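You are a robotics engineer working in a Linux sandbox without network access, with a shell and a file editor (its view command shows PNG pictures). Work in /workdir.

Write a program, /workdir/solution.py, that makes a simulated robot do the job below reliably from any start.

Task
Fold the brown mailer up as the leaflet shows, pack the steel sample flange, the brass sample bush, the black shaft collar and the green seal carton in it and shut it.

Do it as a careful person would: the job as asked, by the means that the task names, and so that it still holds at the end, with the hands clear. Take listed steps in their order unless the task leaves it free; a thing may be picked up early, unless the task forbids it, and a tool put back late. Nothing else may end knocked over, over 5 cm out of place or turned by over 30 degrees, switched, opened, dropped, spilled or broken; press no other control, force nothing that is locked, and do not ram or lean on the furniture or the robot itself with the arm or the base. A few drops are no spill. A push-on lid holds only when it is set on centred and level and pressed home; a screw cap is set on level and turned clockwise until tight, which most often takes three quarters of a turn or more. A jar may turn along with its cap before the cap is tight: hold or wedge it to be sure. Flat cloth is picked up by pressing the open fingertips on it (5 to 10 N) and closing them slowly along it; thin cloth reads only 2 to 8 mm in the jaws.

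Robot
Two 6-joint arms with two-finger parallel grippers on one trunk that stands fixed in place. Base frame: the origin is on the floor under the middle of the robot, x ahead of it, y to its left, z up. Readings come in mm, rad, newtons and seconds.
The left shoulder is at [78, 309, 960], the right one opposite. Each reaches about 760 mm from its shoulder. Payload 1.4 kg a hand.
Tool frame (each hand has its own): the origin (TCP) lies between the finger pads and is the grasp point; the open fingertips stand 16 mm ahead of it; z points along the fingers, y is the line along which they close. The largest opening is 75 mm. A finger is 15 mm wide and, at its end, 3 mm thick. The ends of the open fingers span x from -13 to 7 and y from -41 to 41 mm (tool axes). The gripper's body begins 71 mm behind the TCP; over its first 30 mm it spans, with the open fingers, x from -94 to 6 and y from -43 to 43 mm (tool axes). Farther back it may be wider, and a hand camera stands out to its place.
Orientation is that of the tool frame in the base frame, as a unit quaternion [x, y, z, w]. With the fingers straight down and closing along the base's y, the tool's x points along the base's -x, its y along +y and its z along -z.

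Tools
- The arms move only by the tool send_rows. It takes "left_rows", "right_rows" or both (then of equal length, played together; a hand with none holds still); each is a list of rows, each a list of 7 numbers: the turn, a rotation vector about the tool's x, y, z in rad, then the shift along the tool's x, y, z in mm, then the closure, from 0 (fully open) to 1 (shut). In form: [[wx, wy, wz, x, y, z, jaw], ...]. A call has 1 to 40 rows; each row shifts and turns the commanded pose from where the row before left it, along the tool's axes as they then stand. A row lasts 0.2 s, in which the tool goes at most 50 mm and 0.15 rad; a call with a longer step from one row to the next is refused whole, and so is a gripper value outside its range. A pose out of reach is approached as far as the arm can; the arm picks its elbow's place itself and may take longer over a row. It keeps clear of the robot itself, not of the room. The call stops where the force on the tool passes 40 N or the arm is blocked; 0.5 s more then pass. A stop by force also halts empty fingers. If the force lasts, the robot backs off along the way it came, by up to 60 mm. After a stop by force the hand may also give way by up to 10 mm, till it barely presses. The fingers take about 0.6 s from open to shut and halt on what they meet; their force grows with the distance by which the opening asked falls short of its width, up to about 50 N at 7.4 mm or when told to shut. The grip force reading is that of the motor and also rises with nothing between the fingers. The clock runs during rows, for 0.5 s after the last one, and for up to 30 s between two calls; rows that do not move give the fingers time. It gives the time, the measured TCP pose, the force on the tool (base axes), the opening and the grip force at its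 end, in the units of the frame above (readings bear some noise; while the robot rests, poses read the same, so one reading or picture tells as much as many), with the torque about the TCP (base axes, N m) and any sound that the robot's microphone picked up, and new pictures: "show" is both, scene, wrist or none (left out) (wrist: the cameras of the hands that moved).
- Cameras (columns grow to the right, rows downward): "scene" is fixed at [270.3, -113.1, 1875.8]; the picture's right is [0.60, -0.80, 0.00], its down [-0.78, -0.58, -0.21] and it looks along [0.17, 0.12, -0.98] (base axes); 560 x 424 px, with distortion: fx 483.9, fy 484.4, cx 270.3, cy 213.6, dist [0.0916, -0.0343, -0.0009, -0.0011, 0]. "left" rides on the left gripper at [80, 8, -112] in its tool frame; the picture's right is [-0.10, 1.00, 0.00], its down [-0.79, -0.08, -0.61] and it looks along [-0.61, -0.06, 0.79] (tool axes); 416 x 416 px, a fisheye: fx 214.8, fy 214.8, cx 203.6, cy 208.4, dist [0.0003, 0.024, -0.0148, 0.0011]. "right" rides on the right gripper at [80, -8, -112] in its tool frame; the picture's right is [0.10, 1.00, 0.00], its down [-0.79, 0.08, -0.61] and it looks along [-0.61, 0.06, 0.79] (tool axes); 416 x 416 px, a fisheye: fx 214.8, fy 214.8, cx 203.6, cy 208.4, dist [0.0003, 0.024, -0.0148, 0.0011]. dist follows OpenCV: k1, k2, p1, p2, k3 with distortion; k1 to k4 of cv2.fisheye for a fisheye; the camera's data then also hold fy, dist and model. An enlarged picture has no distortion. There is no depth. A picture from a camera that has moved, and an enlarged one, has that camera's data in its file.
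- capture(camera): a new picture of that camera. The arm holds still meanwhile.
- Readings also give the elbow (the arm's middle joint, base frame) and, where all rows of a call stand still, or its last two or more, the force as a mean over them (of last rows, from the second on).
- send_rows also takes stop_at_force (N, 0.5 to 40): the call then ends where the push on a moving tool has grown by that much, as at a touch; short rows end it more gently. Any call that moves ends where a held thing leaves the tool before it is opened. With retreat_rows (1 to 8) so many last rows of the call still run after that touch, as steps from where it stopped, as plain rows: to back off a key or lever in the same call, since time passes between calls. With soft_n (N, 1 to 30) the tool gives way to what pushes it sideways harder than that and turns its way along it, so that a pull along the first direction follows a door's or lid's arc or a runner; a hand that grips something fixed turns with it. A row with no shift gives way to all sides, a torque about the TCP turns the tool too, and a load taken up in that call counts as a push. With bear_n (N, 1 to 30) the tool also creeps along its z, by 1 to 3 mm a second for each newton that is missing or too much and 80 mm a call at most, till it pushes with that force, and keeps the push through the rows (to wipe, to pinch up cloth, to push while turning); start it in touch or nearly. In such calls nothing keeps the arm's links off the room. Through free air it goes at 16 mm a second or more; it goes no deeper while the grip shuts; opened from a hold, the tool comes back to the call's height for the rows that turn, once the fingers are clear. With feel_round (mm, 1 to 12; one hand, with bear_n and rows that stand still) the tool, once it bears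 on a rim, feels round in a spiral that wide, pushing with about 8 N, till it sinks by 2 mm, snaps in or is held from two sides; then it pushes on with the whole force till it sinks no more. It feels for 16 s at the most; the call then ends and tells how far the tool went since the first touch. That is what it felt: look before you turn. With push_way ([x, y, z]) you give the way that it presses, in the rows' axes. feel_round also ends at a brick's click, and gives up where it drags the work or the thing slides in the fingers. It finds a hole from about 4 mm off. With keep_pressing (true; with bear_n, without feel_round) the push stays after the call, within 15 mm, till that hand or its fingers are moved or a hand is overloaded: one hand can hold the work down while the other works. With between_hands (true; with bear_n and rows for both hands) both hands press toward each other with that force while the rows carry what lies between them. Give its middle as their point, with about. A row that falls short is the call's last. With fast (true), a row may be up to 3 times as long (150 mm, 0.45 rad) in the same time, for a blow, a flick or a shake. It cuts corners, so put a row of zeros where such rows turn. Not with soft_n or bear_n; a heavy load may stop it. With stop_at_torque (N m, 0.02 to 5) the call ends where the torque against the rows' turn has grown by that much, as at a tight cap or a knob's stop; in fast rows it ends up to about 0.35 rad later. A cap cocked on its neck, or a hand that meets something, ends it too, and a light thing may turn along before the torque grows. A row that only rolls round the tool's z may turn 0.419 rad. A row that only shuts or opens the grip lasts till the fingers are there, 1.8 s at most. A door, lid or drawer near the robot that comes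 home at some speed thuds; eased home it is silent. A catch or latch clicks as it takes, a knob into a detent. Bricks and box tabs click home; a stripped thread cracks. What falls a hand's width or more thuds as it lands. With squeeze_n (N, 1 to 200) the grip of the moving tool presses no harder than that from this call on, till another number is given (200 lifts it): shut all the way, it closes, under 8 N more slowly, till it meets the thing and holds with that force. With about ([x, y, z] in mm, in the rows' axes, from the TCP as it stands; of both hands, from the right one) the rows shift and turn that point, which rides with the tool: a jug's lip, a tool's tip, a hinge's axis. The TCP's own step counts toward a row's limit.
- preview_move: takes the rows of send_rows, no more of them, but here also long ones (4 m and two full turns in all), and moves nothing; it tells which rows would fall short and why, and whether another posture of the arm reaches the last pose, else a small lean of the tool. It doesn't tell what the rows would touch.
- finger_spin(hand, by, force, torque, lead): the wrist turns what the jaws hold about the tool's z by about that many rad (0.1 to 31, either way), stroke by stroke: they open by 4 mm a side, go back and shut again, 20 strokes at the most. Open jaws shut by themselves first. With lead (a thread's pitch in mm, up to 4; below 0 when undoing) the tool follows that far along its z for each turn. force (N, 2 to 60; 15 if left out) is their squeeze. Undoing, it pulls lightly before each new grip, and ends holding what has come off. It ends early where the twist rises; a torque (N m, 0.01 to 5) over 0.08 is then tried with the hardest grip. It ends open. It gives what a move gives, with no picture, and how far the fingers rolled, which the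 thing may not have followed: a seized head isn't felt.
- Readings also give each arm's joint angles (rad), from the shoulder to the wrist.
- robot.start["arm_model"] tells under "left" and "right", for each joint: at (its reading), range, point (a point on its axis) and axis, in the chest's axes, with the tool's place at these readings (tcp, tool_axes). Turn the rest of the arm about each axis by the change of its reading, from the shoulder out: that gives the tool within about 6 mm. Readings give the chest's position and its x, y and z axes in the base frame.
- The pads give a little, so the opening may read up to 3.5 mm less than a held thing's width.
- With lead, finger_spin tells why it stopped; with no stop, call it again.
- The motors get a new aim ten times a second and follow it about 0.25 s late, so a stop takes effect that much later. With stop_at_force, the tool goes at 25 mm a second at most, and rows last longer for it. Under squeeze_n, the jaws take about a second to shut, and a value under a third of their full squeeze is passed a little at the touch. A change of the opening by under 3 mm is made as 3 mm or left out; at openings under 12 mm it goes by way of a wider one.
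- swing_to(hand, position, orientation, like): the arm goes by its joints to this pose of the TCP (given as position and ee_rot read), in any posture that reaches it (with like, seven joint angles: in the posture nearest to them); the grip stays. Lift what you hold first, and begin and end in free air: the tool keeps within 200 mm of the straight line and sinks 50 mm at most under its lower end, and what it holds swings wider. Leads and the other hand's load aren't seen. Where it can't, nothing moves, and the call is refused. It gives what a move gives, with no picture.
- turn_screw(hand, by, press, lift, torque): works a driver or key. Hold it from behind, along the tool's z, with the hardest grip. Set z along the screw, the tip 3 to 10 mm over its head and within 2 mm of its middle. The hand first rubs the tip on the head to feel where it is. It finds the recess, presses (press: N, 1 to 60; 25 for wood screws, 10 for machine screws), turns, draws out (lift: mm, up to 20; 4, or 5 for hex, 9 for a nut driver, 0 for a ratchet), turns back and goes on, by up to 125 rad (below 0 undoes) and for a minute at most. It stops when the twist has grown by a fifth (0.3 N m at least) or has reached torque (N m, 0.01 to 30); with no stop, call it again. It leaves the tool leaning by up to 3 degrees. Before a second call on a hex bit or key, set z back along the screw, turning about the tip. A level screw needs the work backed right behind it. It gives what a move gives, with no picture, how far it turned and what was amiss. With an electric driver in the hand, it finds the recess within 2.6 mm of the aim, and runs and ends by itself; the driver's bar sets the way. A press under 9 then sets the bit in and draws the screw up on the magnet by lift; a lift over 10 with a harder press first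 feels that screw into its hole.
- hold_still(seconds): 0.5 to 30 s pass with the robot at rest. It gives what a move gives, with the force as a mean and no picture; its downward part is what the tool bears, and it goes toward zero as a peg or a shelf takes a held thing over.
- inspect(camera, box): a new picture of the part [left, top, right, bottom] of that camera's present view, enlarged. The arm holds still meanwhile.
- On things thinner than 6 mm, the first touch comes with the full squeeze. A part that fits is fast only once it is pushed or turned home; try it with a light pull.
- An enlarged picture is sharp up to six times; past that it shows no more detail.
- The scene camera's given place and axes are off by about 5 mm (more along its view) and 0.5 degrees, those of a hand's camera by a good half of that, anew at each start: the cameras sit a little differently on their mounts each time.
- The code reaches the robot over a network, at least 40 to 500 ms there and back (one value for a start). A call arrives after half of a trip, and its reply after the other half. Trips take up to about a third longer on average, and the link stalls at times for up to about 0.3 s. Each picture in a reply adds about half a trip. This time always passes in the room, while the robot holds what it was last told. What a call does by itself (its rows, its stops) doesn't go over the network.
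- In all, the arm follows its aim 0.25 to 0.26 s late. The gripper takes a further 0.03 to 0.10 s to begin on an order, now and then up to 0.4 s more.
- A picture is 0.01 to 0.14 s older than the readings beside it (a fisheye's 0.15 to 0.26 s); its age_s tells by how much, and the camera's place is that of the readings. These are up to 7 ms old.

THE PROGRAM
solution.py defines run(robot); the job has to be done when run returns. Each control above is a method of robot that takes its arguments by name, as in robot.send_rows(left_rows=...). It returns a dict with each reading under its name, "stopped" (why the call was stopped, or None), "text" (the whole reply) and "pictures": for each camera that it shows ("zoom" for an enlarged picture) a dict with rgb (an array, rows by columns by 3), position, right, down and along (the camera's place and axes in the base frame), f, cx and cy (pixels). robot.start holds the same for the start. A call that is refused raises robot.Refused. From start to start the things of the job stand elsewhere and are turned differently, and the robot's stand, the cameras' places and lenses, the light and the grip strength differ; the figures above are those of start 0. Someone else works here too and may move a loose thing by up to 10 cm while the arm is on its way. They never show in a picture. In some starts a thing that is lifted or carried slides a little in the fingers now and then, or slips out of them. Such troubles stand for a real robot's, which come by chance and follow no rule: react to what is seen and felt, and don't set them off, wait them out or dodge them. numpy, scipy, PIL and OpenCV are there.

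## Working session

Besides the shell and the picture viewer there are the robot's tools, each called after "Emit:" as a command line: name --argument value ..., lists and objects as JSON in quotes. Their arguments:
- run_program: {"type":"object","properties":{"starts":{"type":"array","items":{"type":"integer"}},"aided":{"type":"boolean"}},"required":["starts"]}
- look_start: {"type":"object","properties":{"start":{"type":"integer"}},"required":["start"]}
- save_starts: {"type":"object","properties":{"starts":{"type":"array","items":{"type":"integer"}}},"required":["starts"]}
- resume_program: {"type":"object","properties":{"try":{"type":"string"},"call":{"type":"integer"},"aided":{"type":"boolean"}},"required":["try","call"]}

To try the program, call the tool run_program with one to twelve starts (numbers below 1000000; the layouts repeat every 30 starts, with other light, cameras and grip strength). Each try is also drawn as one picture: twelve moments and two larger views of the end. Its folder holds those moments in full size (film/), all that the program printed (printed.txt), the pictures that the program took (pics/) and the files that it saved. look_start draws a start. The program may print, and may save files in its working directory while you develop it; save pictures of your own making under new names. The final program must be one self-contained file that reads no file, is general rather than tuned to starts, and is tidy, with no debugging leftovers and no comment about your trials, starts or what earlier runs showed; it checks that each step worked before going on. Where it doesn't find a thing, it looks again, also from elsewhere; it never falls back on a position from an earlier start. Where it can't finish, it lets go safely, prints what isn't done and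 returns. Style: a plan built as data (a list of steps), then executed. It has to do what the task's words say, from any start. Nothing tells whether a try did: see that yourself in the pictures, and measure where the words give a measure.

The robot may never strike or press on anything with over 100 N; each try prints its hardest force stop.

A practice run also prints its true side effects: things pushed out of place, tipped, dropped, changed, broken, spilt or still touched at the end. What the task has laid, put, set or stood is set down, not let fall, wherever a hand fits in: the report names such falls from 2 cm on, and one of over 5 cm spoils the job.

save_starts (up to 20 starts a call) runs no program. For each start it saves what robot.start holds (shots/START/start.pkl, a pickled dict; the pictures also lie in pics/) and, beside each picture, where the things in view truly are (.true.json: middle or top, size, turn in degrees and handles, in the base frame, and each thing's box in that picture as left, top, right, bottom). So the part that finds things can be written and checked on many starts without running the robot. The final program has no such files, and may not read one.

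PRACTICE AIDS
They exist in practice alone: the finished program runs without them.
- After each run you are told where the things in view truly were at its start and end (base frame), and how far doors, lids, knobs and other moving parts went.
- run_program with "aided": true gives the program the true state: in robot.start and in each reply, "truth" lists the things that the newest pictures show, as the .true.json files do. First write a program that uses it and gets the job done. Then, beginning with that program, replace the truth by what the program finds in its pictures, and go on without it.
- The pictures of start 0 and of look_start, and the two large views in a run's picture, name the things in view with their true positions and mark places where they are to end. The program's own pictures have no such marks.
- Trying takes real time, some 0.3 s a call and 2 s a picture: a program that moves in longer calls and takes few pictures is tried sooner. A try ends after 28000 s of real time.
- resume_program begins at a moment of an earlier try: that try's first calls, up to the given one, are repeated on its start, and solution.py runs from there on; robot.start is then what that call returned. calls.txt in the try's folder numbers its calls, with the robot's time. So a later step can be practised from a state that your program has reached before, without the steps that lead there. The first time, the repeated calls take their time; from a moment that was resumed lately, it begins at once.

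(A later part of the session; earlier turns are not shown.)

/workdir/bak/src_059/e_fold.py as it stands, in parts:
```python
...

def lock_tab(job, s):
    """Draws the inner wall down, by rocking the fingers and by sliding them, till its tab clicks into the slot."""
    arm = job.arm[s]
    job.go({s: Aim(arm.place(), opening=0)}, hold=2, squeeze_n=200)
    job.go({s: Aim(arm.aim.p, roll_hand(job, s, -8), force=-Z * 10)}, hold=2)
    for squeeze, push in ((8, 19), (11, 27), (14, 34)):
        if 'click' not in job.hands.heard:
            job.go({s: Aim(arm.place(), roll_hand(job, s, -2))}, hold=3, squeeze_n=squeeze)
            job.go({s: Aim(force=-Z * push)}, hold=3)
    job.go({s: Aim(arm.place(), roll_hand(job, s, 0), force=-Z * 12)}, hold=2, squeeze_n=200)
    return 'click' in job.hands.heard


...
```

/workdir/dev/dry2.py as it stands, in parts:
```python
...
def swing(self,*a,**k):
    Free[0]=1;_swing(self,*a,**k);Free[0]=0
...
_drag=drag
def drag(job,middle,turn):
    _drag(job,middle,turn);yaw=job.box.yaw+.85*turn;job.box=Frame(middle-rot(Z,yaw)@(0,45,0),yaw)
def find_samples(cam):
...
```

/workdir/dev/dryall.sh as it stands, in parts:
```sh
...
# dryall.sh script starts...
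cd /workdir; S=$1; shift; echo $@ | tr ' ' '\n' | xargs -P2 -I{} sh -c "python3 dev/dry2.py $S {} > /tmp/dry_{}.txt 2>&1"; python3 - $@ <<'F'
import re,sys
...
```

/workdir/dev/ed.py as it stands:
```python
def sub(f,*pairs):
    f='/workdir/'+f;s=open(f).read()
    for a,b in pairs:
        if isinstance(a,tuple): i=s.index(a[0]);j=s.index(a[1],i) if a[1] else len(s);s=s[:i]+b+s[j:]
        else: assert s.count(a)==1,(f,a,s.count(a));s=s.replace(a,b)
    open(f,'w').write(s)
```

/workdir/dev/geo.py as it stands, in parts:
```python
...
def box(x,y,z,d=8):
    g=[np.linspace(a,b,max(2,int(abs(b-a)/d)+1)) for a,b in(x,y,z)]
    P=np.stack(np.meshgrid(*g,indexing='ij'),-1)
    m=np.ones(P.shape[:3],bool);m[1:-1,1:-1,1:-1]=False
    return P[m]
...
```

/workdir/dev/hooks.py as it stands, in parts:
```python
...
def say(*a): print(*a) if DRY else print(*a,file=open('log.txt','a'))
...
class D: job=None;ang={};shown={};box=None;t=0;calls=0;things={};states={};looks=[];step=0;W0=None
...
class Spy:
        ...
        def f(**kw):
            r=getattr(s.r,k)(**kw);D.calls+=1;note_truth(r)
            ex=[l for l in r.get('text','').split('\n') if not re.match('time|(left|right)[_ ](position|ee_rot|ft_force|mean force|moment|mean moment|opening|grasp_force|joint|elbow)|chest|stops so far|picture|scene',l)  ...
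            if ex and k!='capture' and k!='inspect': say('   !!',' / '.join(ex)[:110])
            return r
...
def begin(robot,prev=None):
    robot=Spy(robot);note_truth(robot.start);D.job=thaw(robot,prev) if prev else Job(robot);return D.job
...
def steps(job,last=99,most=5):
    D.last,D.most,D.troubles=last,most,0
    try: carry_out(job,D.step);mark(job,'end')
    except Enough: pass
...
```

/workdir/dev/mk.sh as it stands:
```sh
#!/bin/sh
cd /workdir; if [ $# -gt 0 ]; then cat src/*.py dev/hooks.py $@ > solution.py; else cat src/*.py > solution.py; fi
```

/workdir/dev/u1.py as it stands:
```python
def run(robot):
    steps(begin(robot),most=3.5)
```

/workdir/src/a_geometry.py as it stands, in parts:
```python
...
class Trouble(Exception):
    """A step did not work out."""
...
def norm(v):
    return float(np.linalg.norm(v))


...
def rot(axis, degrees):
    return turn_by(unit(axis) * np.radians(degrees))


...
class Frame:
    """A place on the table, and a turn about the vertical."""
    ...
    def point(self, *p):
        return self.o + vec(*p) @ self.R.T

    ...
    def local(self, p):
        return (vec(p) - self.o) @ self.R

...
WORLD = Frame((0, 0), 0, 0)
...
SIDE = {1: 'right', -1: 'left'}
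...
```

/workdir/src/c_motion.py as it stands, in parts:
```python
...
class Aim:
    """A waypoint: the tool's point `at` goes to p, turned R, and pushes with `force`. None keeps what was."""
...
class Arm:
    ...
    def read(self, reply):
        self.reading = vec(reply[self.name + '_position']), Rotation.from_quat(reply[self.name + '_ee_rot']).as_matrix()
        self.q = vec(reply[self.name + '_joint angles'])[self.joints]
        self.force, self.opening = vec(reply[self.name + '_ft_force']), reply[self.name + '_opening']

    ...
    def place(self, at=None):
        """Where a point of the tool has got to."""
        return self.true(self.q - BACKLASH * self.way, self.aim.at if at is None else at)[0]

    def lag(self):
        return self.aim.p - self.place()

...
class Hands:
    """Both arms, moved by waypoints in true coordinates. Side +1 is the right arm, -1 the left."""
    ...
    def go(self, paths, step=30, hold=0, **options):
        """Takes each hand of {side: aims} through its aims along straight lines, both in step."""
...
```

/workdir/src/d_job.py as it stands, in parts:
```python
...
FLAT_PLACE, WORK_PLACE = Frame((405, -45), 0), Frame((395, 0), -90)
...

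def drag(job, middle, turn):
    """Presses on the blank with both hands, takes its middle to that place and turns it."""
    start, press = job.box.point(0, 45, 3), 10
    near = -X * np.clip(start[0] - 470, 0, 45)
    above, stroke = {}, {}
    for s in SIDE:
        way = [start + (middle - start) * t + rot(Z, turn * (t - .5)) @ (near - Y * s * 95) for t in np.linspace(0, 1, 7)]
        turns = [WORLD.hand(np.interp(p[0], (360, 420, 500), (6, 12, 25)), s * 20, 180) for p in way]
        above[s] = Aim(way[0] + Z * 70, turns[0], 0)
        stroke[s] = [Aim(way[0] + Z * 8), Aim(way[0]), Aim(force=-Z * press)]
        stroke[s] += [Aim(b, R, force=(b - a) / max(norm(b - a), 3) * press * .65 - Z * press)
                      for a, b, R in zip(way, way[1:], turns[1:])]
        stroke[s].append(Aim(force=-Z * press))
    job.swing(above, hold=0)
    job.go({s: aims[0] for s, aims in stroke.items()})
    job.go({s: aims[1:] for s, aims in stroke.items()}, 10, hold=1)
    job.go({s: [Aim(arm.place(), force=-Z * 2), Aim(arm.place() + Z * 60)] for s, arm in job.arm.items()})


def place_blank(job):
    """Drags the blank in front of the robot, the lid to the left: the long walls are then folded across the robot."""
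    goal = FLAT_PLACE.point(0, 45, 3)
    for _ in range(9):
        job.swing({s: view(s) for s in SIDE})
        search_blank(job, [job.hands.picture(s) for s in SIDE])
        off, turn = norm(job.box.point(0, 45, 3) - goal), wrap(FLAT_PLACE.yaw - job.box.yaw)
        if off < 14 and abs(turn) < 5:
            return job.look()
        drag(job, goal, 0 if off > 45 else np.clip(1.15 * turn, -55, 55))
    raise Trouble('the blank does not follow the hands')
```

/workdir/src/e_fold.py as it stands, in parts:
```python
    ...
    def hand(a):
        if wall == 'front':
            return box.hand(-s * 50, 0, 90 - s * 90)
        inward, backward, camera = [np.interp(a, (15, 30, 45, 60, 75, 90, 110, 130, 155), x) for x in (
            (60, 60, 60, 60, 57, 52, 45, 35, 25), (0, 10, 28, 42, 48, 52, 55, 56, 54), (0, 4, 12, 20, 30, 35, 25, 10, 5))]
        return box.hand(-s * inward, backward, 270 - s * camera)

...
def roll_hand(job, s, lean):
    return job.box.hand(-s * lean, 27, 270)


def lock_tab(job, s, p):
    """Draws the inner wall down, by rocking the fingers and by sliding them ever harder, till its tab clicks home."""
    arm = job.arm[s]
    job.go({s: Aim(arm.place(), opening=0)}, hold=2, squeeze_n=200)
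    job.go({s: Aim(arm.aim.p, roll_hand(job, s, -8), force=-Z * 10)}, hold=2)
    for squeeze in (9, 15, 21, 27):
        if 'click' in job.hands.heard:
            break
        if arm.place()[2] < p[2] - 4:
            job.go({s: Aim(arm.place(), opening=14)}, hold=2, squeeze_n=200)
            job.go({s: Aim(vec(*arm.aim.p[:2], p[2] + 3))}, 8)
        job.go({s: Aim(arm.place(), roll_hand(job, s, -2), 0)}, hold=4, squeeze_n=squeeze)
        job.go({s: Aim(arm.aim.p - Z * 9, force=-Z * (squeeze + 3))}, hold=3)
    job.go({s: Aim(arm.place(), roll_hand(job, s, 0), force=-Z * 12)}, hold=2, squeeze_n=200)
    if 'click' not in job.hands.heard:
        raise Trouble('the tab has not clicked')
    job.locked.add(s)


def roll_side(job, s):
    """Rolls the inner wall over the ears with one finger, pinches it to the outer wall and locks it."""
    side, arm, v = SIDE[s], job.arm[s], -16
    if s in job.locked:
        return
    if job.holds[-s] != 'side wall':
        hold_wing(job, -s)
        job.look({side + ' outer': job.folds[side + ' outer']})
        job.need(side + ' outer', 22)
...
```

```bash
cd /workdir; awk '/bring the blank/{p=1} p' runs/069_start21/log.txt | head -40 | cut -c1-170; grep -n "learn" runs/069_start21/log.txt | cut -c1-200
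```

```text
== c92 t172 6 bring the blank to the work place
c96 R 93,66,74 e-0,1,1 F0,-0,-1 L -90,13,72 e1,-4,-1 F-1,0,1
c97 R 94,65,12 e1,0,1 F1,-0,0 L -91,16,11 e-0,-2,0 F0,0,0
c98 R 142,-11,-1 e12,-14,-4 F1,-0,9 L -53,-66,0 e3,-22,-3 F-0,1,8 @357,7,-103,0
c99 R 142,-10,59 e1,1,0 F-2,0,-1 L -50,-66,62 e3,-0,2 F-0,0,-2
c103 R 93,20,72 e1,-0,-1 F-1,1,2 L -92,67,72 e0,-3,-1 F0,0,-0
c104 R 91,20,10 e-0,-1,-1 F0,0,1 L -91,68,12 e1,-1,1 F1,-1,1
c105 R 65,131,1 e-3,15,-2 F-1,2,7 L -73,-26,1 e4,-19,-2 F-1,-0,7 @368,-26,-46,0
c106 R 65,131,62 e-0,0,1 F-0,0,-0 L -70,-25,63 e3,0,2 F-1,2,-2
c110 R 32,-45,72 e-1,-1,-1 F1,1,1 L -33,132,73 e-1,-3,-0 F-0,0,2
c111 R 31,-45,11 e-1,-0,-0 F0,-1,2 L -32,133,11 e-0,-2,0 F-0,-1,1
c112 R 118,30,1 e14,8,-2 F2,1,7 L -94,62,0 e-16,-14,-3 F-0,-1,8 @385,-45,-5,0
c113 R 118,31,62 e0,1,1 F1,0,-2 L -93,60,62 e1,-2,2 F0,1,-2
c117 R 4,-50,73 e1,-0,-0 F-0,-0,1 L -5,140,71 e-1,-0,-2 F-1,0,-0
c118 R 3,-51,11 e-0,-1,-0 F-1,-0,1 L -4,140,12 e-0,-0,1 F-1,-0,2
c119 R 54,-54,-0 e20,-4,-3 F0,0,7 L 26,143,1 e17,4,-2 F-0,-1,8 @428,-47,-1,0
c120 R 57,-54,63 e2,0,3 F2,1,-0 L 28,142,62 e1,-2,2 F-0,-1,-2
c124 R -1,-51,72 e-1,-1,-1 F-0,-0,1 L -2,140,72 e-2,0,-1 F-0,-0,1
c125 R -0,-50,11 e-1,0,0 F0,1,1 L -1,140,12 e-0,-0,1 F-1,-0,2
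c126 R -34,-55,-1 e-20,-5,-4 F-1,-0,7 L -40,145,0 e-20,5,-3 F1,2,10 @397,-46,0,0
c127 R -33,-53,62 e1,2,3 F0,-0,-1 L -39,143,61 e0,-2,1 F1,-0,-2
c131 R -3,-50,71 e-3,0,-2 F-1,-1,1 L -2,140,71 e-2,0,-2 F-0,0,0
c132 R -1,-49,12 e-1,1,1 F0,-0,2 L -0,139,12 e-0,-1,1 F-0,-0,1
c133 R 33,-55,0 e18,-5,-3 F-0,0,7 L 33,146,1 e17,6,-2 F-0,1,8 @430,-45,0,0
c134 R 36,-55,63 e3,0,2 F3,0,-1 L 35,146,64 e2,0,3 F1,-1,-2
c138 R -1,-50,72 e-1,0,-1 F-1,1,1 L -1,139,74 e-1,-1,1 F-0,0,1
c139 R 0,-51,12 e0,-1,1 F-0,0,1 L -1,140,12 e-1,-0,1 F-0,1,1
c140 R -43,-59,-1 e-24,-7,-4 F-1,-0,9 L -44,142,-1 e-26,4,-4 F-1,1,10 @392,-47,0,0
c141 R -43,-57,61 e0,2,2 F0,-1,-1 L -45,140,60 e-1,-3,1 F1,-0,-1
c145 R -0,-50,72 e-0,-0,-1 F2,0,2 L -2,141,72 e-2,1,-1 F-1,0,2
c146 R -1,-51,10 e-1,-1,-1 F0,1,0 L -0,140,11 e-0,-0,0 F0,1,2
c147 R 49,-55,1 e29,-6,-2 F2,-0,6 L 47,146,1 e27,6,-2 F2,-1,6 @436,-46,0,0
c148 R 50,-57,62 e0,-2,2 F2,2,-2 L 48,147,63 e1,0,1 F2,-0,-1
c149 L -6,154,184 e3,-2,4 F1,-0,1
c152 R -1,-51,71 e-1,-1,-2 F-2,1,0 L -2,140,72 e-2,0,-1 F0,1,1
c153 R -0,-50,11 e-0,-0,-0 F0,-0,1 L -2,140,11 e-1,0,0 F-0,-0,0
c154 R -46,-57,-1 e-22,-7,-4 F-1,-1,8 L -45,143,-0 e-21,4,-3 F-0,0,9 @395,-47,0,0
c155 R -46,-55,61 e-0,2,2 F0,-0,-2 L -44,142,61 e1,-2,1 F0,-0,-2
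TROUBLE Trouble('the blank does not follow the hands')
== c155 t305 6 stand clear
11:   learn [-0.4 -0.   0.5  2.2  0.6 -0.5  7.1 13.2 -3.6  0.8 -0.1 -0.9 -0.4 -0.1 -0. ] [1.4 0.8 1.4 0.9 1.3 0.4 1.1 0.7]
12:   learn [-0.4 -0.   0.5  2.2  0.6 -0.5  7.2 13.3 -3.6  0.9 -0.1 -0.9 -0.4 -0.1 -0. ] [1.4 0.8 1.4 0.9 1.2 0.4 1.1 0.8]
20:   learn [ 0.5 -0.1  0.2  0.9  2.5 -2.8  3.7  5.3 -2.5  1.3 -2.   0.8 -0.1 -0.1  0.1] [0.3 0.5 0.8 1.5 0.9 0.9 0.3 0.6]
21:   learn [ 0.5 -0.1  0.3  0.9  2.5 -2.8  3.7  5.5 -2.4  1.2 -1.9  0.9 -0.1 -0.1  0.1] [0.2 0.5 0.8 1.6 1.  0.9 0.3 0.6]
```

```bash
cd /workdir && grep -n "learn" runs/069_start37/log.txt | cut -c1-200; awk '/14 roll and lock/{p=1} p' runs/069_start37/log.txt | head -52 | cut -c1-150
```

```text
10:   learn [ 0.6  0.1 -0.1  1.1  2.2 -0.4 -0.   2.6 -2.   1.9  3.  -0.6  0.  -0.2 -0.1] [0.2 0.1 0.3 0.4 1.4 0.3 0.2 0.5]
11:   learn [ 0.6  0.1 -0.1  1.1  2.2 -0.4  0.   2.7 -2.1  2.   3.  -0.7  0.1 -0.2 -0.1] [0.2 0.1 0.3 0.4 1.5 0.3 0.2 0.5]
20:   learn [-0.5  0.5  0.5 -1.4 -1.3 -4.6 -7.1 -0.4  2.2 -4.5  1.2  1.9 -0.2 -0.3  0. ] [0.6 0.2 0.4 0.8 0.4 0.5 0.5 1. ]
21:   learn [-0.5  0.5  0.4 -1.3 -1.3 -4.6 -7.2 -0.3  2.2 -4.6  1.3  1.9 -0.2 -0.3  0. ] [0.5 0.2 0.4 0.8 0.4 0.5 0.5 1. ]
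== c286 t633 14 roll and lock the right side
c287 L -52,-53,33 e0,2,-1 F1,1,1 op24 fw=85
c288 L -72,-57,119 e-1,1,3 F-0,0,-0 op24
c289 L -71,-56,132 e-1,1,2 F0,-1,-1 op24
c290 ro=42
   look c292 err -2,0,-0.3 rfe 84(94) lfe 84(94) bw 67(68) rbe 83(97)
c294 L -71,95,107 e-1,-0,-0 F0,-0,0 op50
c295 L -70,93,111 e-0,-3,4 F-1,-3,1 op2 lid=6 lw=-2 @413,6,-93,1
c296 L -72,58,111 e-2,2,-4 F-0,3,13 op2 lid=-4
   look c298 err -5,-1,0.3 rfe 84(94) lfe 84(94) bw 93(68) lid -5(-4) rbe 83(97)
   look c300 err -5,-2,0.3 rfe 84(94) lfe 85(94) bw 93(68) rbe 83(97) ro 44(42)
c301 R 227,-15,123 e2,1,-2 F-0,-1,0
c302 R 176,-18,61 e1,-2,-1 F1,0,2
c303 R 130,-18,92 e-4,-2,3 F0,1,-3 ro=70 @411,7,-93,1
c304 R 82,-18,94 e3,-2,-2 F3,-2,2 ro=91 rt=14 ri=12 rw=-4 lw=0
c305 R 66,-19,80 e4,-3,-2 F2,-0,3 rt=46 ri=16
c306 R 56,-17,57 e1,-1,-0 F-0,1,3 op70 rt=71 ri=34 rw=-2
c307 R 61,-18,43 e2,-2,-3 F-0,0,3 op62 rt=75 ri=52
c308 R 62,-19,39 e4,-3,-7 F-1,0,-0 op45 rfe=89 ro=86 rt=80 rbe=94
c309 R 98,-15,16 e-2,-0,-0 F0,-0,3 op32 ri=74 rbe=90
c310 R 85,-16,19 e4,-3,-1 F3,-2,0 op28 rt=77 ri=83
c311 R 93,-15,17 e3,-2,-3 F-5,2,-1 op11 ro=90 rt=66 ri=112 @408,6,-92,0
c312 R 94,-16,18 e4,-3,-2 F2,-2,0 op9 @407,7,-93,1
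c313 R 94,-16,17 e-0,0,-1 F-4,3,-1 op8
c314 R 93,-23,17 e-2,-7,-2 F8,-5,12 op10 rt=73 ri=107 @405,9,-94,1
c315 R 91,-21,17 e-1,2,0 F-3,1,-0 op9
c316 R 92,-25,3 e-1,-1,-5 F-1,-0,9 op9 rt=77 ri=103
c317 R 91,-21,6 e-1,4,3 F0,1,1 op14
c318 R 92,-21,23 e-0,3,-0 F0,-0,-1 op14
c319 R 92,-21,23 e1,0,0 F2,-2,1 op9 @406,8,-93,0
c320 R 94,-24,13 e2,-2,-1 F-0,-1,18 op9
c321 R 94,-22,14 e0,2,1 F-0,-0,-1 op14
c322 R 93,-22,22 e-1,2,-1 F1,-0,-1 op14 rt=74
c323 R 92,-21,23 e-1,1,1 F1,-2,1 op9 ri=106
c324 R 97,-29,12 e4,-7,-1 F1,-0,26 op9 rt=77 ri=103
c325 R 95,-28,15 e-2,1,3 F-0,0,-1 op14
c326 R 96,-29,22 e-1,-0,-1 F1,0,-2 op14 rt=73
c327 R 94,-29,24 e-2,0,1 F2,-3,2 op9 ri=107
   !! right hand out of reach, approached as far as the arm can: row 8 (row 8: the arm would meet the robot's body; 
c328 R 100,-36,14 e4,-7,1 F1,-2,30 op9
c329 R 94,-30,21 e-5,6,7 F-3,1,8 op9
TROUBLE Trouble('the tab has not clicked')
== c329 t714 14 stand clear
c330 R 90,-23,32 e-4,7,11 F1,-0,-1 op31 @404,7,-93,0
c331 R 90,-58,111 e-5,7,13 F1,-0,-2 op31
c332 L -72,47,115 e-0,3,4 F0,0,0 op24 @406,9,-92,0
c333 lid=-1
c334 R 90,-58,145 e-4,7,15 F-0,0,-2 op31
c335 R 120,-26,189 e-1,4,9 F-0,-2,-0
   look c339 err -1,-1,0.1 lfe 84(94) bw 90(68) rbe 82(90) rt 56(73) ri -2(106) ro 92(90)
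== c339 t730 10 fold the right ears in
== c339 t730 11 fold the left ears in
```

```bash
cd /workdir && cat > dev/lock.py <<'E'
import re,sys,glob
for d in sorted(sum([glob.glob('/workdir/runs/%s*'%r) for r in sys.argv[1:]],[])):
    t=open(d+'/log.txt').read();st={};out=[]
    for part in re.split(r'(?m)^== ',t):
        m=re.match(r'.* roll and lock the (\w+)',part);k=m and m[1][0];o=[];n=None;pre=''
        for l in part.split('\n'):
            st.update({a:b for a,b in re.findall(r'(\w+)=(-?\d+)',l)})
            if not k: continue
            e=re.search(r'look c\d+ err (\S+)',l)
            if e and n is None: err=e[1]
            h=re.search(r' %s (\S+) e(\S+) F(\S+) op(\d+)'%k.upper(),l)
            if h and int(h[4])==62: pre='fw%s bw%s fe%s be%s'%(st['fw'],st['bw'],st[k+'fe'],st[k+'be'])
            if h and int(h[4])<=14 and pre and n is None: n=0
            if n is not None and h and n<7 and 'C' not in o: o.append('%s/%s'%(st[k+'t'],st[k+'i'])+('[%s F%s]'%(h[1],h[3]) if n==3 else ''));n+=1
            if 'click' in l and '!!' in l and n is not None: o.append('>');n=max(n,6)
        if k and o: print(d.split('/')[-1][1:].replace('_start','.'),k,err,pre,*o,'end',st[k+'t'])
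E
python3 dev/lock.py 063 069 | cut -c1-170
```

```text
63.10 r -3,-1,0.3 fw89 bw93 fe95 be95 70/109 75/105 75/105 > 80/100 end 80
63.10 l -3,-1,0.3 fw89 bw93 fe94 be92 69/108 69/108 69/108 78/102[-86,-14,20 F-7,-5,12] 78/102 > 84/97 end 84
63.12 r -1,-2,0.2 fw84 bw93 fe94 be90 70/108 70/112 70/112 76/105[90,-23,18 F8,-6,14] 76/105 > 84/96 end 84
63.12 l -1,-2,0.2 fw88 bw93 fe94 be93 70/108 70/108 70/108 76/104[-90,-12,22 F-9,-5,12] 79/101 > 84/97 end 84
63.13 l 1,-0,-0.5 fw88 bw91 fe94 be89 69/109 69/109 69/109 77/104[-91,-14,22 F-7,-4,10] 77/104 > 86/94 end 86
63.15 r -2,-0,1.0 fw87 bw93 fe94 be89 69/109 69/109 69/113 73/108[86,-18,21 F7,-5,11] 73/108 > 81/99 end 81
63.15 l -2,-0,1.0 fw87 bw93 fe94 be93 68/110 74/106 74/106 78/102[-85,-12,21 F-7,-4,10] > 78/102 end 81
63.16 r -2,-2,-0.0 fw85 bw92 fe94 be99 69/108 74/108 74/108 79/102[91,-16,23 F7,-5,11] 79/102 > 85/95 end 85
63.16 l -2,-2,-0.0 fw88 bw92 fe94 be94 69/109 73/109 73/109 77/104[-92,-14,21 F-7,-5,12] 77/104 > 86/95 end 86
63.17 r -4,-1,-0.6 fw84 bw93 fe94 be96 66/112 71/109 71/109 76/104[91,-16,21 F7,-4,13] 76/104 76/104 76/101 > end 83
63.17 l -4,-1,-0.6 fw87 bw93 fe94 be94 69/110 69/110 69/110 77/104[-92,-14,19 F-8,-4,11] 77/104 > 84/96 end 84
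63.18 r -1,-0,-0.5 fw84 bw93 fe92 be90 68/111 68/111 68/111 74/107[91,-23,20 F7,-5,12] 74/107 76/104 76/104 end 80
63.18 l -1,-0,-0.5 fw84 bw93 fe94 be97 67/111 70/111 70/111 74/106[-89,-14,19 F-9,-3,10] 74/106 > 80/100 end 80
63.3 r -2,-2,0.4 fw88 bw69 fe92 be100 70/108 70/108 70/108 77/103[90,-17,24 F8,-5,12] 77/103 > 83/97 end 83
63.3 l -2,-2,0.4 fw88 bw91 fe94 be92 68/110 74/106 74/106 > 79/101 end 76
63.4 r -4,-2,-0.7 fw86 bw68 fe94 be89 68/110 73/110 73/110 77/103[92,-22,17 F7,-4,13] 77/103 77/103 77/103 > end 77
63.4 l -4,-2,-0.7 fw86 bw91 fe94 be90 70/108 70/108 70/108 78/102[-89,-15,21 F-7,-5,11] 78/102 > 82/98 end 82
63.7 r -3,-3,0.3 fw86 bw90 fe94 be88 70/109 76/104 76/104 > 82/99 end 82
63.7 l -3,-3,0.3 fw88 bw90 fe94 be93 67/110 74/106 74/106 > 80/100 end 80
63.8 r -4,-1,0.7 fw84 bw93 fe94 be100 67/111 72/108 72/108 76/104[90,-16,16 F8,-5,12] 76/104 > 81/99 end 81
63.8 l -4,-1,0.7 fw88 bw93 fe94 be94 69/108 69/108 69/108 76/105[-92,-15,22 F-9,-4,12] 76/105 > 86/94 end 86
63.9 r -3,-2,0.3 fw87 bw69 fe95 be100 69/111 73/107 73/107 77/103[94,-21,19 F8,-5,14] 77/103 > 82/98 end 82
63.9 l -3,-2,0.3 fw87 bw91 fe94 be91 70/108 70/108 70/108 77/104[-92,-11,24 F-7,-3,12] 77/104 > 86/94 end 86
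69.19 l 1,-0,0.3 fw88 bw93 fe94 be92 73/100 73/100 69/108 75/83[-81,-11,22 F-2,-3,1] 68/109 68/109 71/109 > end 84
69.20 r -2,-0,0.5 fw86 bw93 fe94 be95 68/109 73/107 73/107 77/103[93,-19,19 F7,-5,13] 77/103 > 83/97 end 83
69.20 l -2,-0,0.5 fw86 bw93 fe94 be92 68/109 68/109 68/109 76/104[-93,-16,19 F-8,-6,12] 76/104 > 84/96 end 84
69.22 r -3,-1,0.4 fw88 bw67 fe94 be98 67/111 74/106 74/106 79/101[92,-20,21 F7,-5,12] > 79/101 end 79
69.22 l -3,-1,0.4 fw88 bw91 fe94 be94 69/108 69/108 69/112 74/106[-90,-14,22 F-7,-4,11] 74/106 > 85/95 end 85
69.23 r -3,-0,-0.4 fw87 bw68 fe94 be89 70/108 70/108 70/108 78/103[92,-17,20 F8,-5,15] 78/103 > 85/95 end 85
69.23 l -3,-0,-0.4 fw87 bw91 fe94 be93 68/109 76/83 67/110 71/110[-88,-11,21 F-1,-0,1] 71/110 77/104 77/104 > end 80
69.25 r -2,-1,0.3 fw84 bw93 fe94 be89 68/110 75/105 75/105 > 80/100 end 80
69.25 l -2,-1,0.3 fw87 bw93 fe94 be92 69/109 69/109 69/109 76/104[-88,-14,23 F-7,-5,10] > 80/101 end 83
69.26 r -3,-1,0.8 fw87 bw66 fe95 be98 70/109 77/104 77/104 > 82/98 end 82
69.26 l -3,-1,0.8 fw87 bw91 fe94 be89 69/108 69/108 69/113 72/108[-88,-15,22 F-6,-5,12] 72/108 > 84/97 end 84
69.28 r -3,-2,0.2 fw87 bw93 fe94 be89 69/109 74/106 74/106 78/102[91,-19,20 F7,-4,13] 78/102 > 83/98 end 83
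69.28 l -3,-2,0.2 fw87 bw93 fe94 be90 69/108 69/108 69/108 76/104[-89,-15,22 F-8,-5,12] 76/104 > 84/97 end 84
69.29 r -4,-0,0.2 fw87 bw93 fe94 be89 66/113 70/110 70/110 74/106[92,-21,20 F7,-5,12] 74/106 79/102 79/102 > end 79
69.29 l -4,-0,0.2 fw87 bw93 fe94 be92 68/110 74/106 74/106 79/102[-88,-11,21 F-6,-4,11] 79/102 > 79/102 end 79
69.30 r -0,-2,0.8 fw87 bw93 fe94 be94 69/109 73/109 73/109 79/102[89,-15,21 F8,-5,11] 79/102 > 83/98 end 83
69.30 l -0,-2,0.8 fw87 bw93 fe93 be94 70/109 70/109 70/109 76/104[-91,-14,18 F-8,-4,10] 76/104 > 84/97 end 84
69.37 r -5,-2,0.3 fw85 bw66 fe95 be97 66/112 66/112 66/112 73/107[93,-23,17 F8,-5,12] 73/107 77/103 77/103 end 73
69.37 r -1,-1,0.4 fw85 bw91 fe89 be90 71/107 71/107 71/107 76/104[93,-24,20 F7,-5,11] 76/104 76/104 76/104 end 73
69.40 r -2,-2,0.4 fw88 bw93 fe94 be94 69/110 74/106 74/106 79/102[92,-21,17 F8,-5,13] 79/102 > 82/98 end 82
69.40 l -2,-2,0.4 fw88 bw93 fe94 be94 69/108 69/108 69/112 73/107[-89,-15,22 F-7,-5,10] 73/107 > 81/100 end 81
```

```bash
cd /workdir && python3 - <<'E'
import re,glob,numpy as np
for d in sorted(glob.glob('runs/063*')+glob.glob('runs/069*')):
    t=open(d+'/log.txt').read();p=t.split('bring the blank')[1].split('\n== ')[0];o=[];last=None
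    for l in p.split('\n'):
        m=re.findall(r'[RL] (\S+) e(\S+) F(\S+)',l)
        if len(m)==2:
            P,E,F=[np.array([[float(x) for x in h[i].split(',')] for h in m]) for i in range(3)]
            if F[:,2].min()>4 and last is not None:
                w=(P-E-last)[:,:2];n=np.linalg.norm(w,axis=1);o.append('%.0f:%+.0f'%(n.mean(),np.mean((E[:,:2]*w).sum(1)/n)))
            last=P-E
    print(d[6:].replace('_start','.'),*o[:7],end=' | ')
E
```

```text
63.10 118:+16 88:+18 77:+18 23:+19 | 63.12 125:+21 88:+14 89:+13 71:+11 | 63.13 100:+6 87:+17 89:+17 33:+3 | 63.15 91:+5 88:+14 87:+17 22:-2 | 63.16 49:+5 72:+12 12:-2 | 63.17 67:+12 30:+12 | 63.18 93:+7 87:+18 59:+19 18:+9 | 63.3 92:+18 68:+18 15:+16 17:+16 | 63.4 184:+9 89:+17 87:+17 17:+17 | 63.7 111:+8 88:+14 59:+16 16:+13 | 63.8 89:+14 88:+14 23:-2 | 63.9 119:+11 88:+16 89:+12 15:+4 10:+4 | 69.19 60:+12 87:+15 | 69.20 142:+11 87:+17 14:-1 | 69.21 72:+19 88:+17 87:+18 22:+18 17:+20 16:+18 19:+25 | 69.22 61:+13 66:+5 | 69.23 122:+9 89:+15 16:-1 11:-2 | 69.25 93:+8 88:+15 40:+3 | 69.26 112:+20 87:+17 49:+11 | 69.28 124:+12 89:+17 25:+12 | 69.29 57:+8 88:+17 87:+17 26:+10 | 69.30 111:+17 88:+15 19:+3 | 69.37 112:+8 88:+17 65:+16 19:+11 | 69.40 117:+17 88:+18 83:+19 18:+11 | 
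```

```bash
cd /workdir && python3 - <<'E'
import sys;sys.path.insert(0,'dev')
from ed import sub
sub('src/e_fold.py',(('def lock_tab(job, s, p):','def roll_side'),'''def press_roll(job, s, newtons):
    """Lets go of the rolled side, presses on the inner edge of its top with the shut fingers, and takes it again."""
    arm, R = job.arm[s], roll_hand(job, s, 0)
    job.go({s: Aim(arm.place(), R)}, hold=2)
    u = job.box.local(arm.place())[0]
    top = job.box.point(u - s * 1.5, -16, 62)
    job.go({s: Aim(opening=20)}, hold=1, squeeze_n=200)
    job.go({s: Aim(top + Z * 14)}, 15)
    job.go({s: Aim(top + Z * 7 + .8 * arm.lag() * (1, 1, 0), opening=0)}, hold=3)
    job.go({s: [Aim(arm.aim.p - Z * 8), Aim(force=-Z * newtons)]}, 5, hold=3)
    job.go({s: [Aim(force=-Z * 2), Aim(top + Z * 16), Aim(opening=22)]}, 10, hold=1)
    job.go({s: Aim(job.box.point(u, -13, 20))}, 12)
    job.go({s: Aim(opening=0)}, hold=2)


def lock_tab(job, s):
    """Draws the tab into its slot by rocking and sliding the fingers, and presses it home till it clicks."""
    arm = job.arm[s]
    job.go({s: Aim(arm.place(), opening=0)}, hold=2, squeeze_n=200)
    for newtons in (18, 26, 32):
        job.go({s: Aim(arm.aim.p, roll_hand(job, s, -8), force=-Z * 10)}, hold=2)
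        job.go({s: Aim(arm.place(), roll_hand(job, s, -2))}, hold=4, squeeze_n=9)
        job.go({s: Aim(arm.aim.p - Z * 9, force=-Z * 12)}, hold=3)
        press_roll(job, s, newtons)
        if 'click' in job.hands.heard:
            job.locked.add(s)
            return job.go({s: Aim(arm.place(), force=-Z * 12)}, hold=2)
    raise Trouble('the tab has not clicked')


'''),("    lock_tab(job, s, p)\n","    lock_tab(job, s)\n"))
sub('src/d_job.py',(('def drag(job','def place_blank'),'''def drag(job, middle, turn, pull):
    """Presses on the blank with both hands, takes its middle to that place and turns it. Gives the pull it takes."""
    start, press = job.box.point(0, 45, 3), -Z * 10
    near = -X * np.clip(start[0] - 470, 0, 45)
    above, stroke = {}, {}
    for s in SIDE:
        way = [start + (middle - start) * t + rot(Z, turn * (t - .5)) @ (near - Y * s * 95) for t in np.linspace(0, 1, 7)]
        turns = [WORLD.hand(np.interp(p[0], (360, 420, 500), (6, 12, 25)), s * 20, 180) for p in way]
        above[s] = Aim(way[0] + Z * 70, turns[0], 0)
        stroke[s] = [Aim(way[0] + Z * 8), Aim(way[0]), Aim(force=press)]
        stroke[s] += [Aim(b, R, force=(b - a) / max(norm(b - a), 1) * pull + press)
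                      for a, b, R in zip(way, way[1:], turns[1:])]
    job.swing(above, hold=0)
    job.go({s: aims[0] for s, aims in stroke.items()})
    job.go({s: aims[1:] for s, aims in stroke.items()}, 10, hold=1)
    behind = np.mean([arm.lag() @ (arm.aim.force - press) / pull for arm in job.arm.values()])
    job.go({s: [Aim(arm.place(), force=press), Aim(force=-Z * 2), Aim(arm.place() + Z * 60)] for s, arm in job.arm.items()})
    return np.clip(pull + behind / 8, 2.5, 7)


'''),("    goal = FLAT_PLACE.point(0, 45, 3)\n","    goal, pull = FLAT_PLACE.point(0, 45, 3), 4.5\n"),
("        drag(job, goal, 0 if off > 45 else np.clip(1.15 * turn, -55, 55))","        pull = drag(job, goal, 0 if off > 45 else np.clip(1.2 * turn, -60, 60), pull)"))
sub('dev/dry2.py',("def drag(job,middle,turn):\n    _drag(job,middle,turn);","def drag(job,middle,turn,pull):\n    _drag(job,middle,turn,pull);"),("job.box=Frame(middle-rot(Z,yaw)@(0,45,0),yaw)","job.box=Frame(middle-rot(Z,yaw)@(0,45,0),yaw);return pull"))
E
cat > dev/u2.py <<'E'
def run(robot):
    job=begin(robot,'069_start37');inner=Hands.send
    def send(self,*a,**k):
        inner(self,*a,**k)
        if any(f.name=='lock_tab' for f in traceback.extract_stack()):
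            c='right' if D.step==14 else 'left'
            say('      ',*['%.1f'%D.ang[n] for n in (c+' outer',c+' top',c+' inner','front','back',c+' front ear',c+' back ear')])
    Hands.send=send
    steps(job,last=16,most=.5)
E
timeout 500 python3 dev/dry2.py dev/u1.py 14 -v | grep -E "press_roll|lock_tab" | cut -c1-160; sh dev/mk.sh dev/u2.py
```

```text
  r roll_side:354/lock_tab:307 g182 h99 t30 x236..433 j0.90 l0 m24 r.fw:5 r.rfe:-1 
  r roll_side:354/lock_tab:309 g158 h86 t29 x216..434 j0.94 l0 m22 r.fw:4 r.rfe:-1 
  r roll_side:354/lock_tab:310 g162 h94 t30 x225..435 j0.95 l0 m22 r.fw:6 r.rfe:-1 r.rbe:8 
  r roll_side:354/lock_tab:311 g172 h99 t20 x208..434 j0.95 l0 m21 r.fw:0 r.rfe:-0 r.rbe:5 
  r lock_tab:312/press_roll:292 g175 h99 t21 x220..434 j0.92 l0 m21 r.fw:1 r.rfe:-1 r.rbe:5 
  r lock_tab:312/press_roll:295 g175 h99 t21 x238..434 j0.92 l0 m21 r.fw:2 r.rfe:4 r.rbe:6 r.ro:3 
  r lock_tab:312/press_roll:296 g176 h99 t35 x235..433 j0.93 l0 m26 r.fw:8 r.rfe:2 
  r lock_tab:312/press_roll:297 g184 h99 t79 x231..430 j0.96 l0 m99  
  r lock_tab:312/press_roll:298 g182 h99 t71 x192..430 j0.95 l0 m99  
  r lock_tab:312/press_roll:299 g182 h99 t71 x201..430 j0.95 l0 m99  
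  r lock_tab:312/press_roll:300 g176 h99 t30 x233..434 j0.92 l0 m23 r.fw:6 r.rfe:4 r.rbe:8 
  r lock_tab:312/press_roll:301 g176 h99 t30 x235..434 j0.92 l0 m23 r.fw:6 r.rfe:-1 r.rbe:8 
  r roll_side:354/lock_tab:315 g179 h99 t30 x207..434 j0.92 l0 m23 r.fw:6 r.rfe:-1 r.rbe:8 
  l roll_side:354/lock_tab:307 g61 h37 t30 x236..433 j0.90 l0 m24 l.fw:5 l.lfe:-1 
  l roll_side:354/lock_tab:309 g31 h8 t29 x216..434 j0.94 l0 m22 l.fw:4 l.lfe:-1 <<<
  l roll_side:354/lock_tab:310 g36 h14 t30 x225..435 j0.95 l0 m22 l.fw:6 l.lfe:-1 l.lbe:8 
  l roll_side:354/lock_tab:311 g48 h24 t20 x208..434 j0.94 l0 m21 l.fw:0 l.lfe:-0 l.lbe:5 
  l lock_tab:312/press_roll:292 g52 h27 t21 x220..434 j0.92 l0 m21 l.fw:1 l.lfe:-1 l.lbe:5 
  l lock_tab:312/press_roll:295 g53 h31 t21 x238..434 j0.92 l0 m21 l.fw:2 l.lfe:4 l.lbe:6 l.lo:3 
  l lock_tab:312/press_roll:296 g55 h29 t35 x235..433 j0.93 l0 m26 l.fw:8 l.lfe:2 
  l lock_tab:312/press_roll:297 g70 h39 t79 x231..430 j0.96 l0 m99  
  l lock_tab:312/press_roll:298 g62 h36 t71 x192..430 j0.95 l0 m99  
  l lock_tab:312/press_roll:299 g62 h36 t71 x201..430 j0.95 l0 m99  
  l lock_tab:312/press_roll:300 g54 h31 t30 x233..434 j0.92 l0 m23 l.fw:6 l.lfe:4 l.lbe:8 
  l lock_tab:312/press_roll:301 g54 h32 t30 x235..434 j0.92 l0 m23 l.fw:6 l.lfe:-1 l.lbe:8 
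  l roll_side:354/lock_tab:315 g55 h32 t30 x207..434 j0.92 l0 m23 l.fw:6 l.lfe:-1 l.lbe:8 
```

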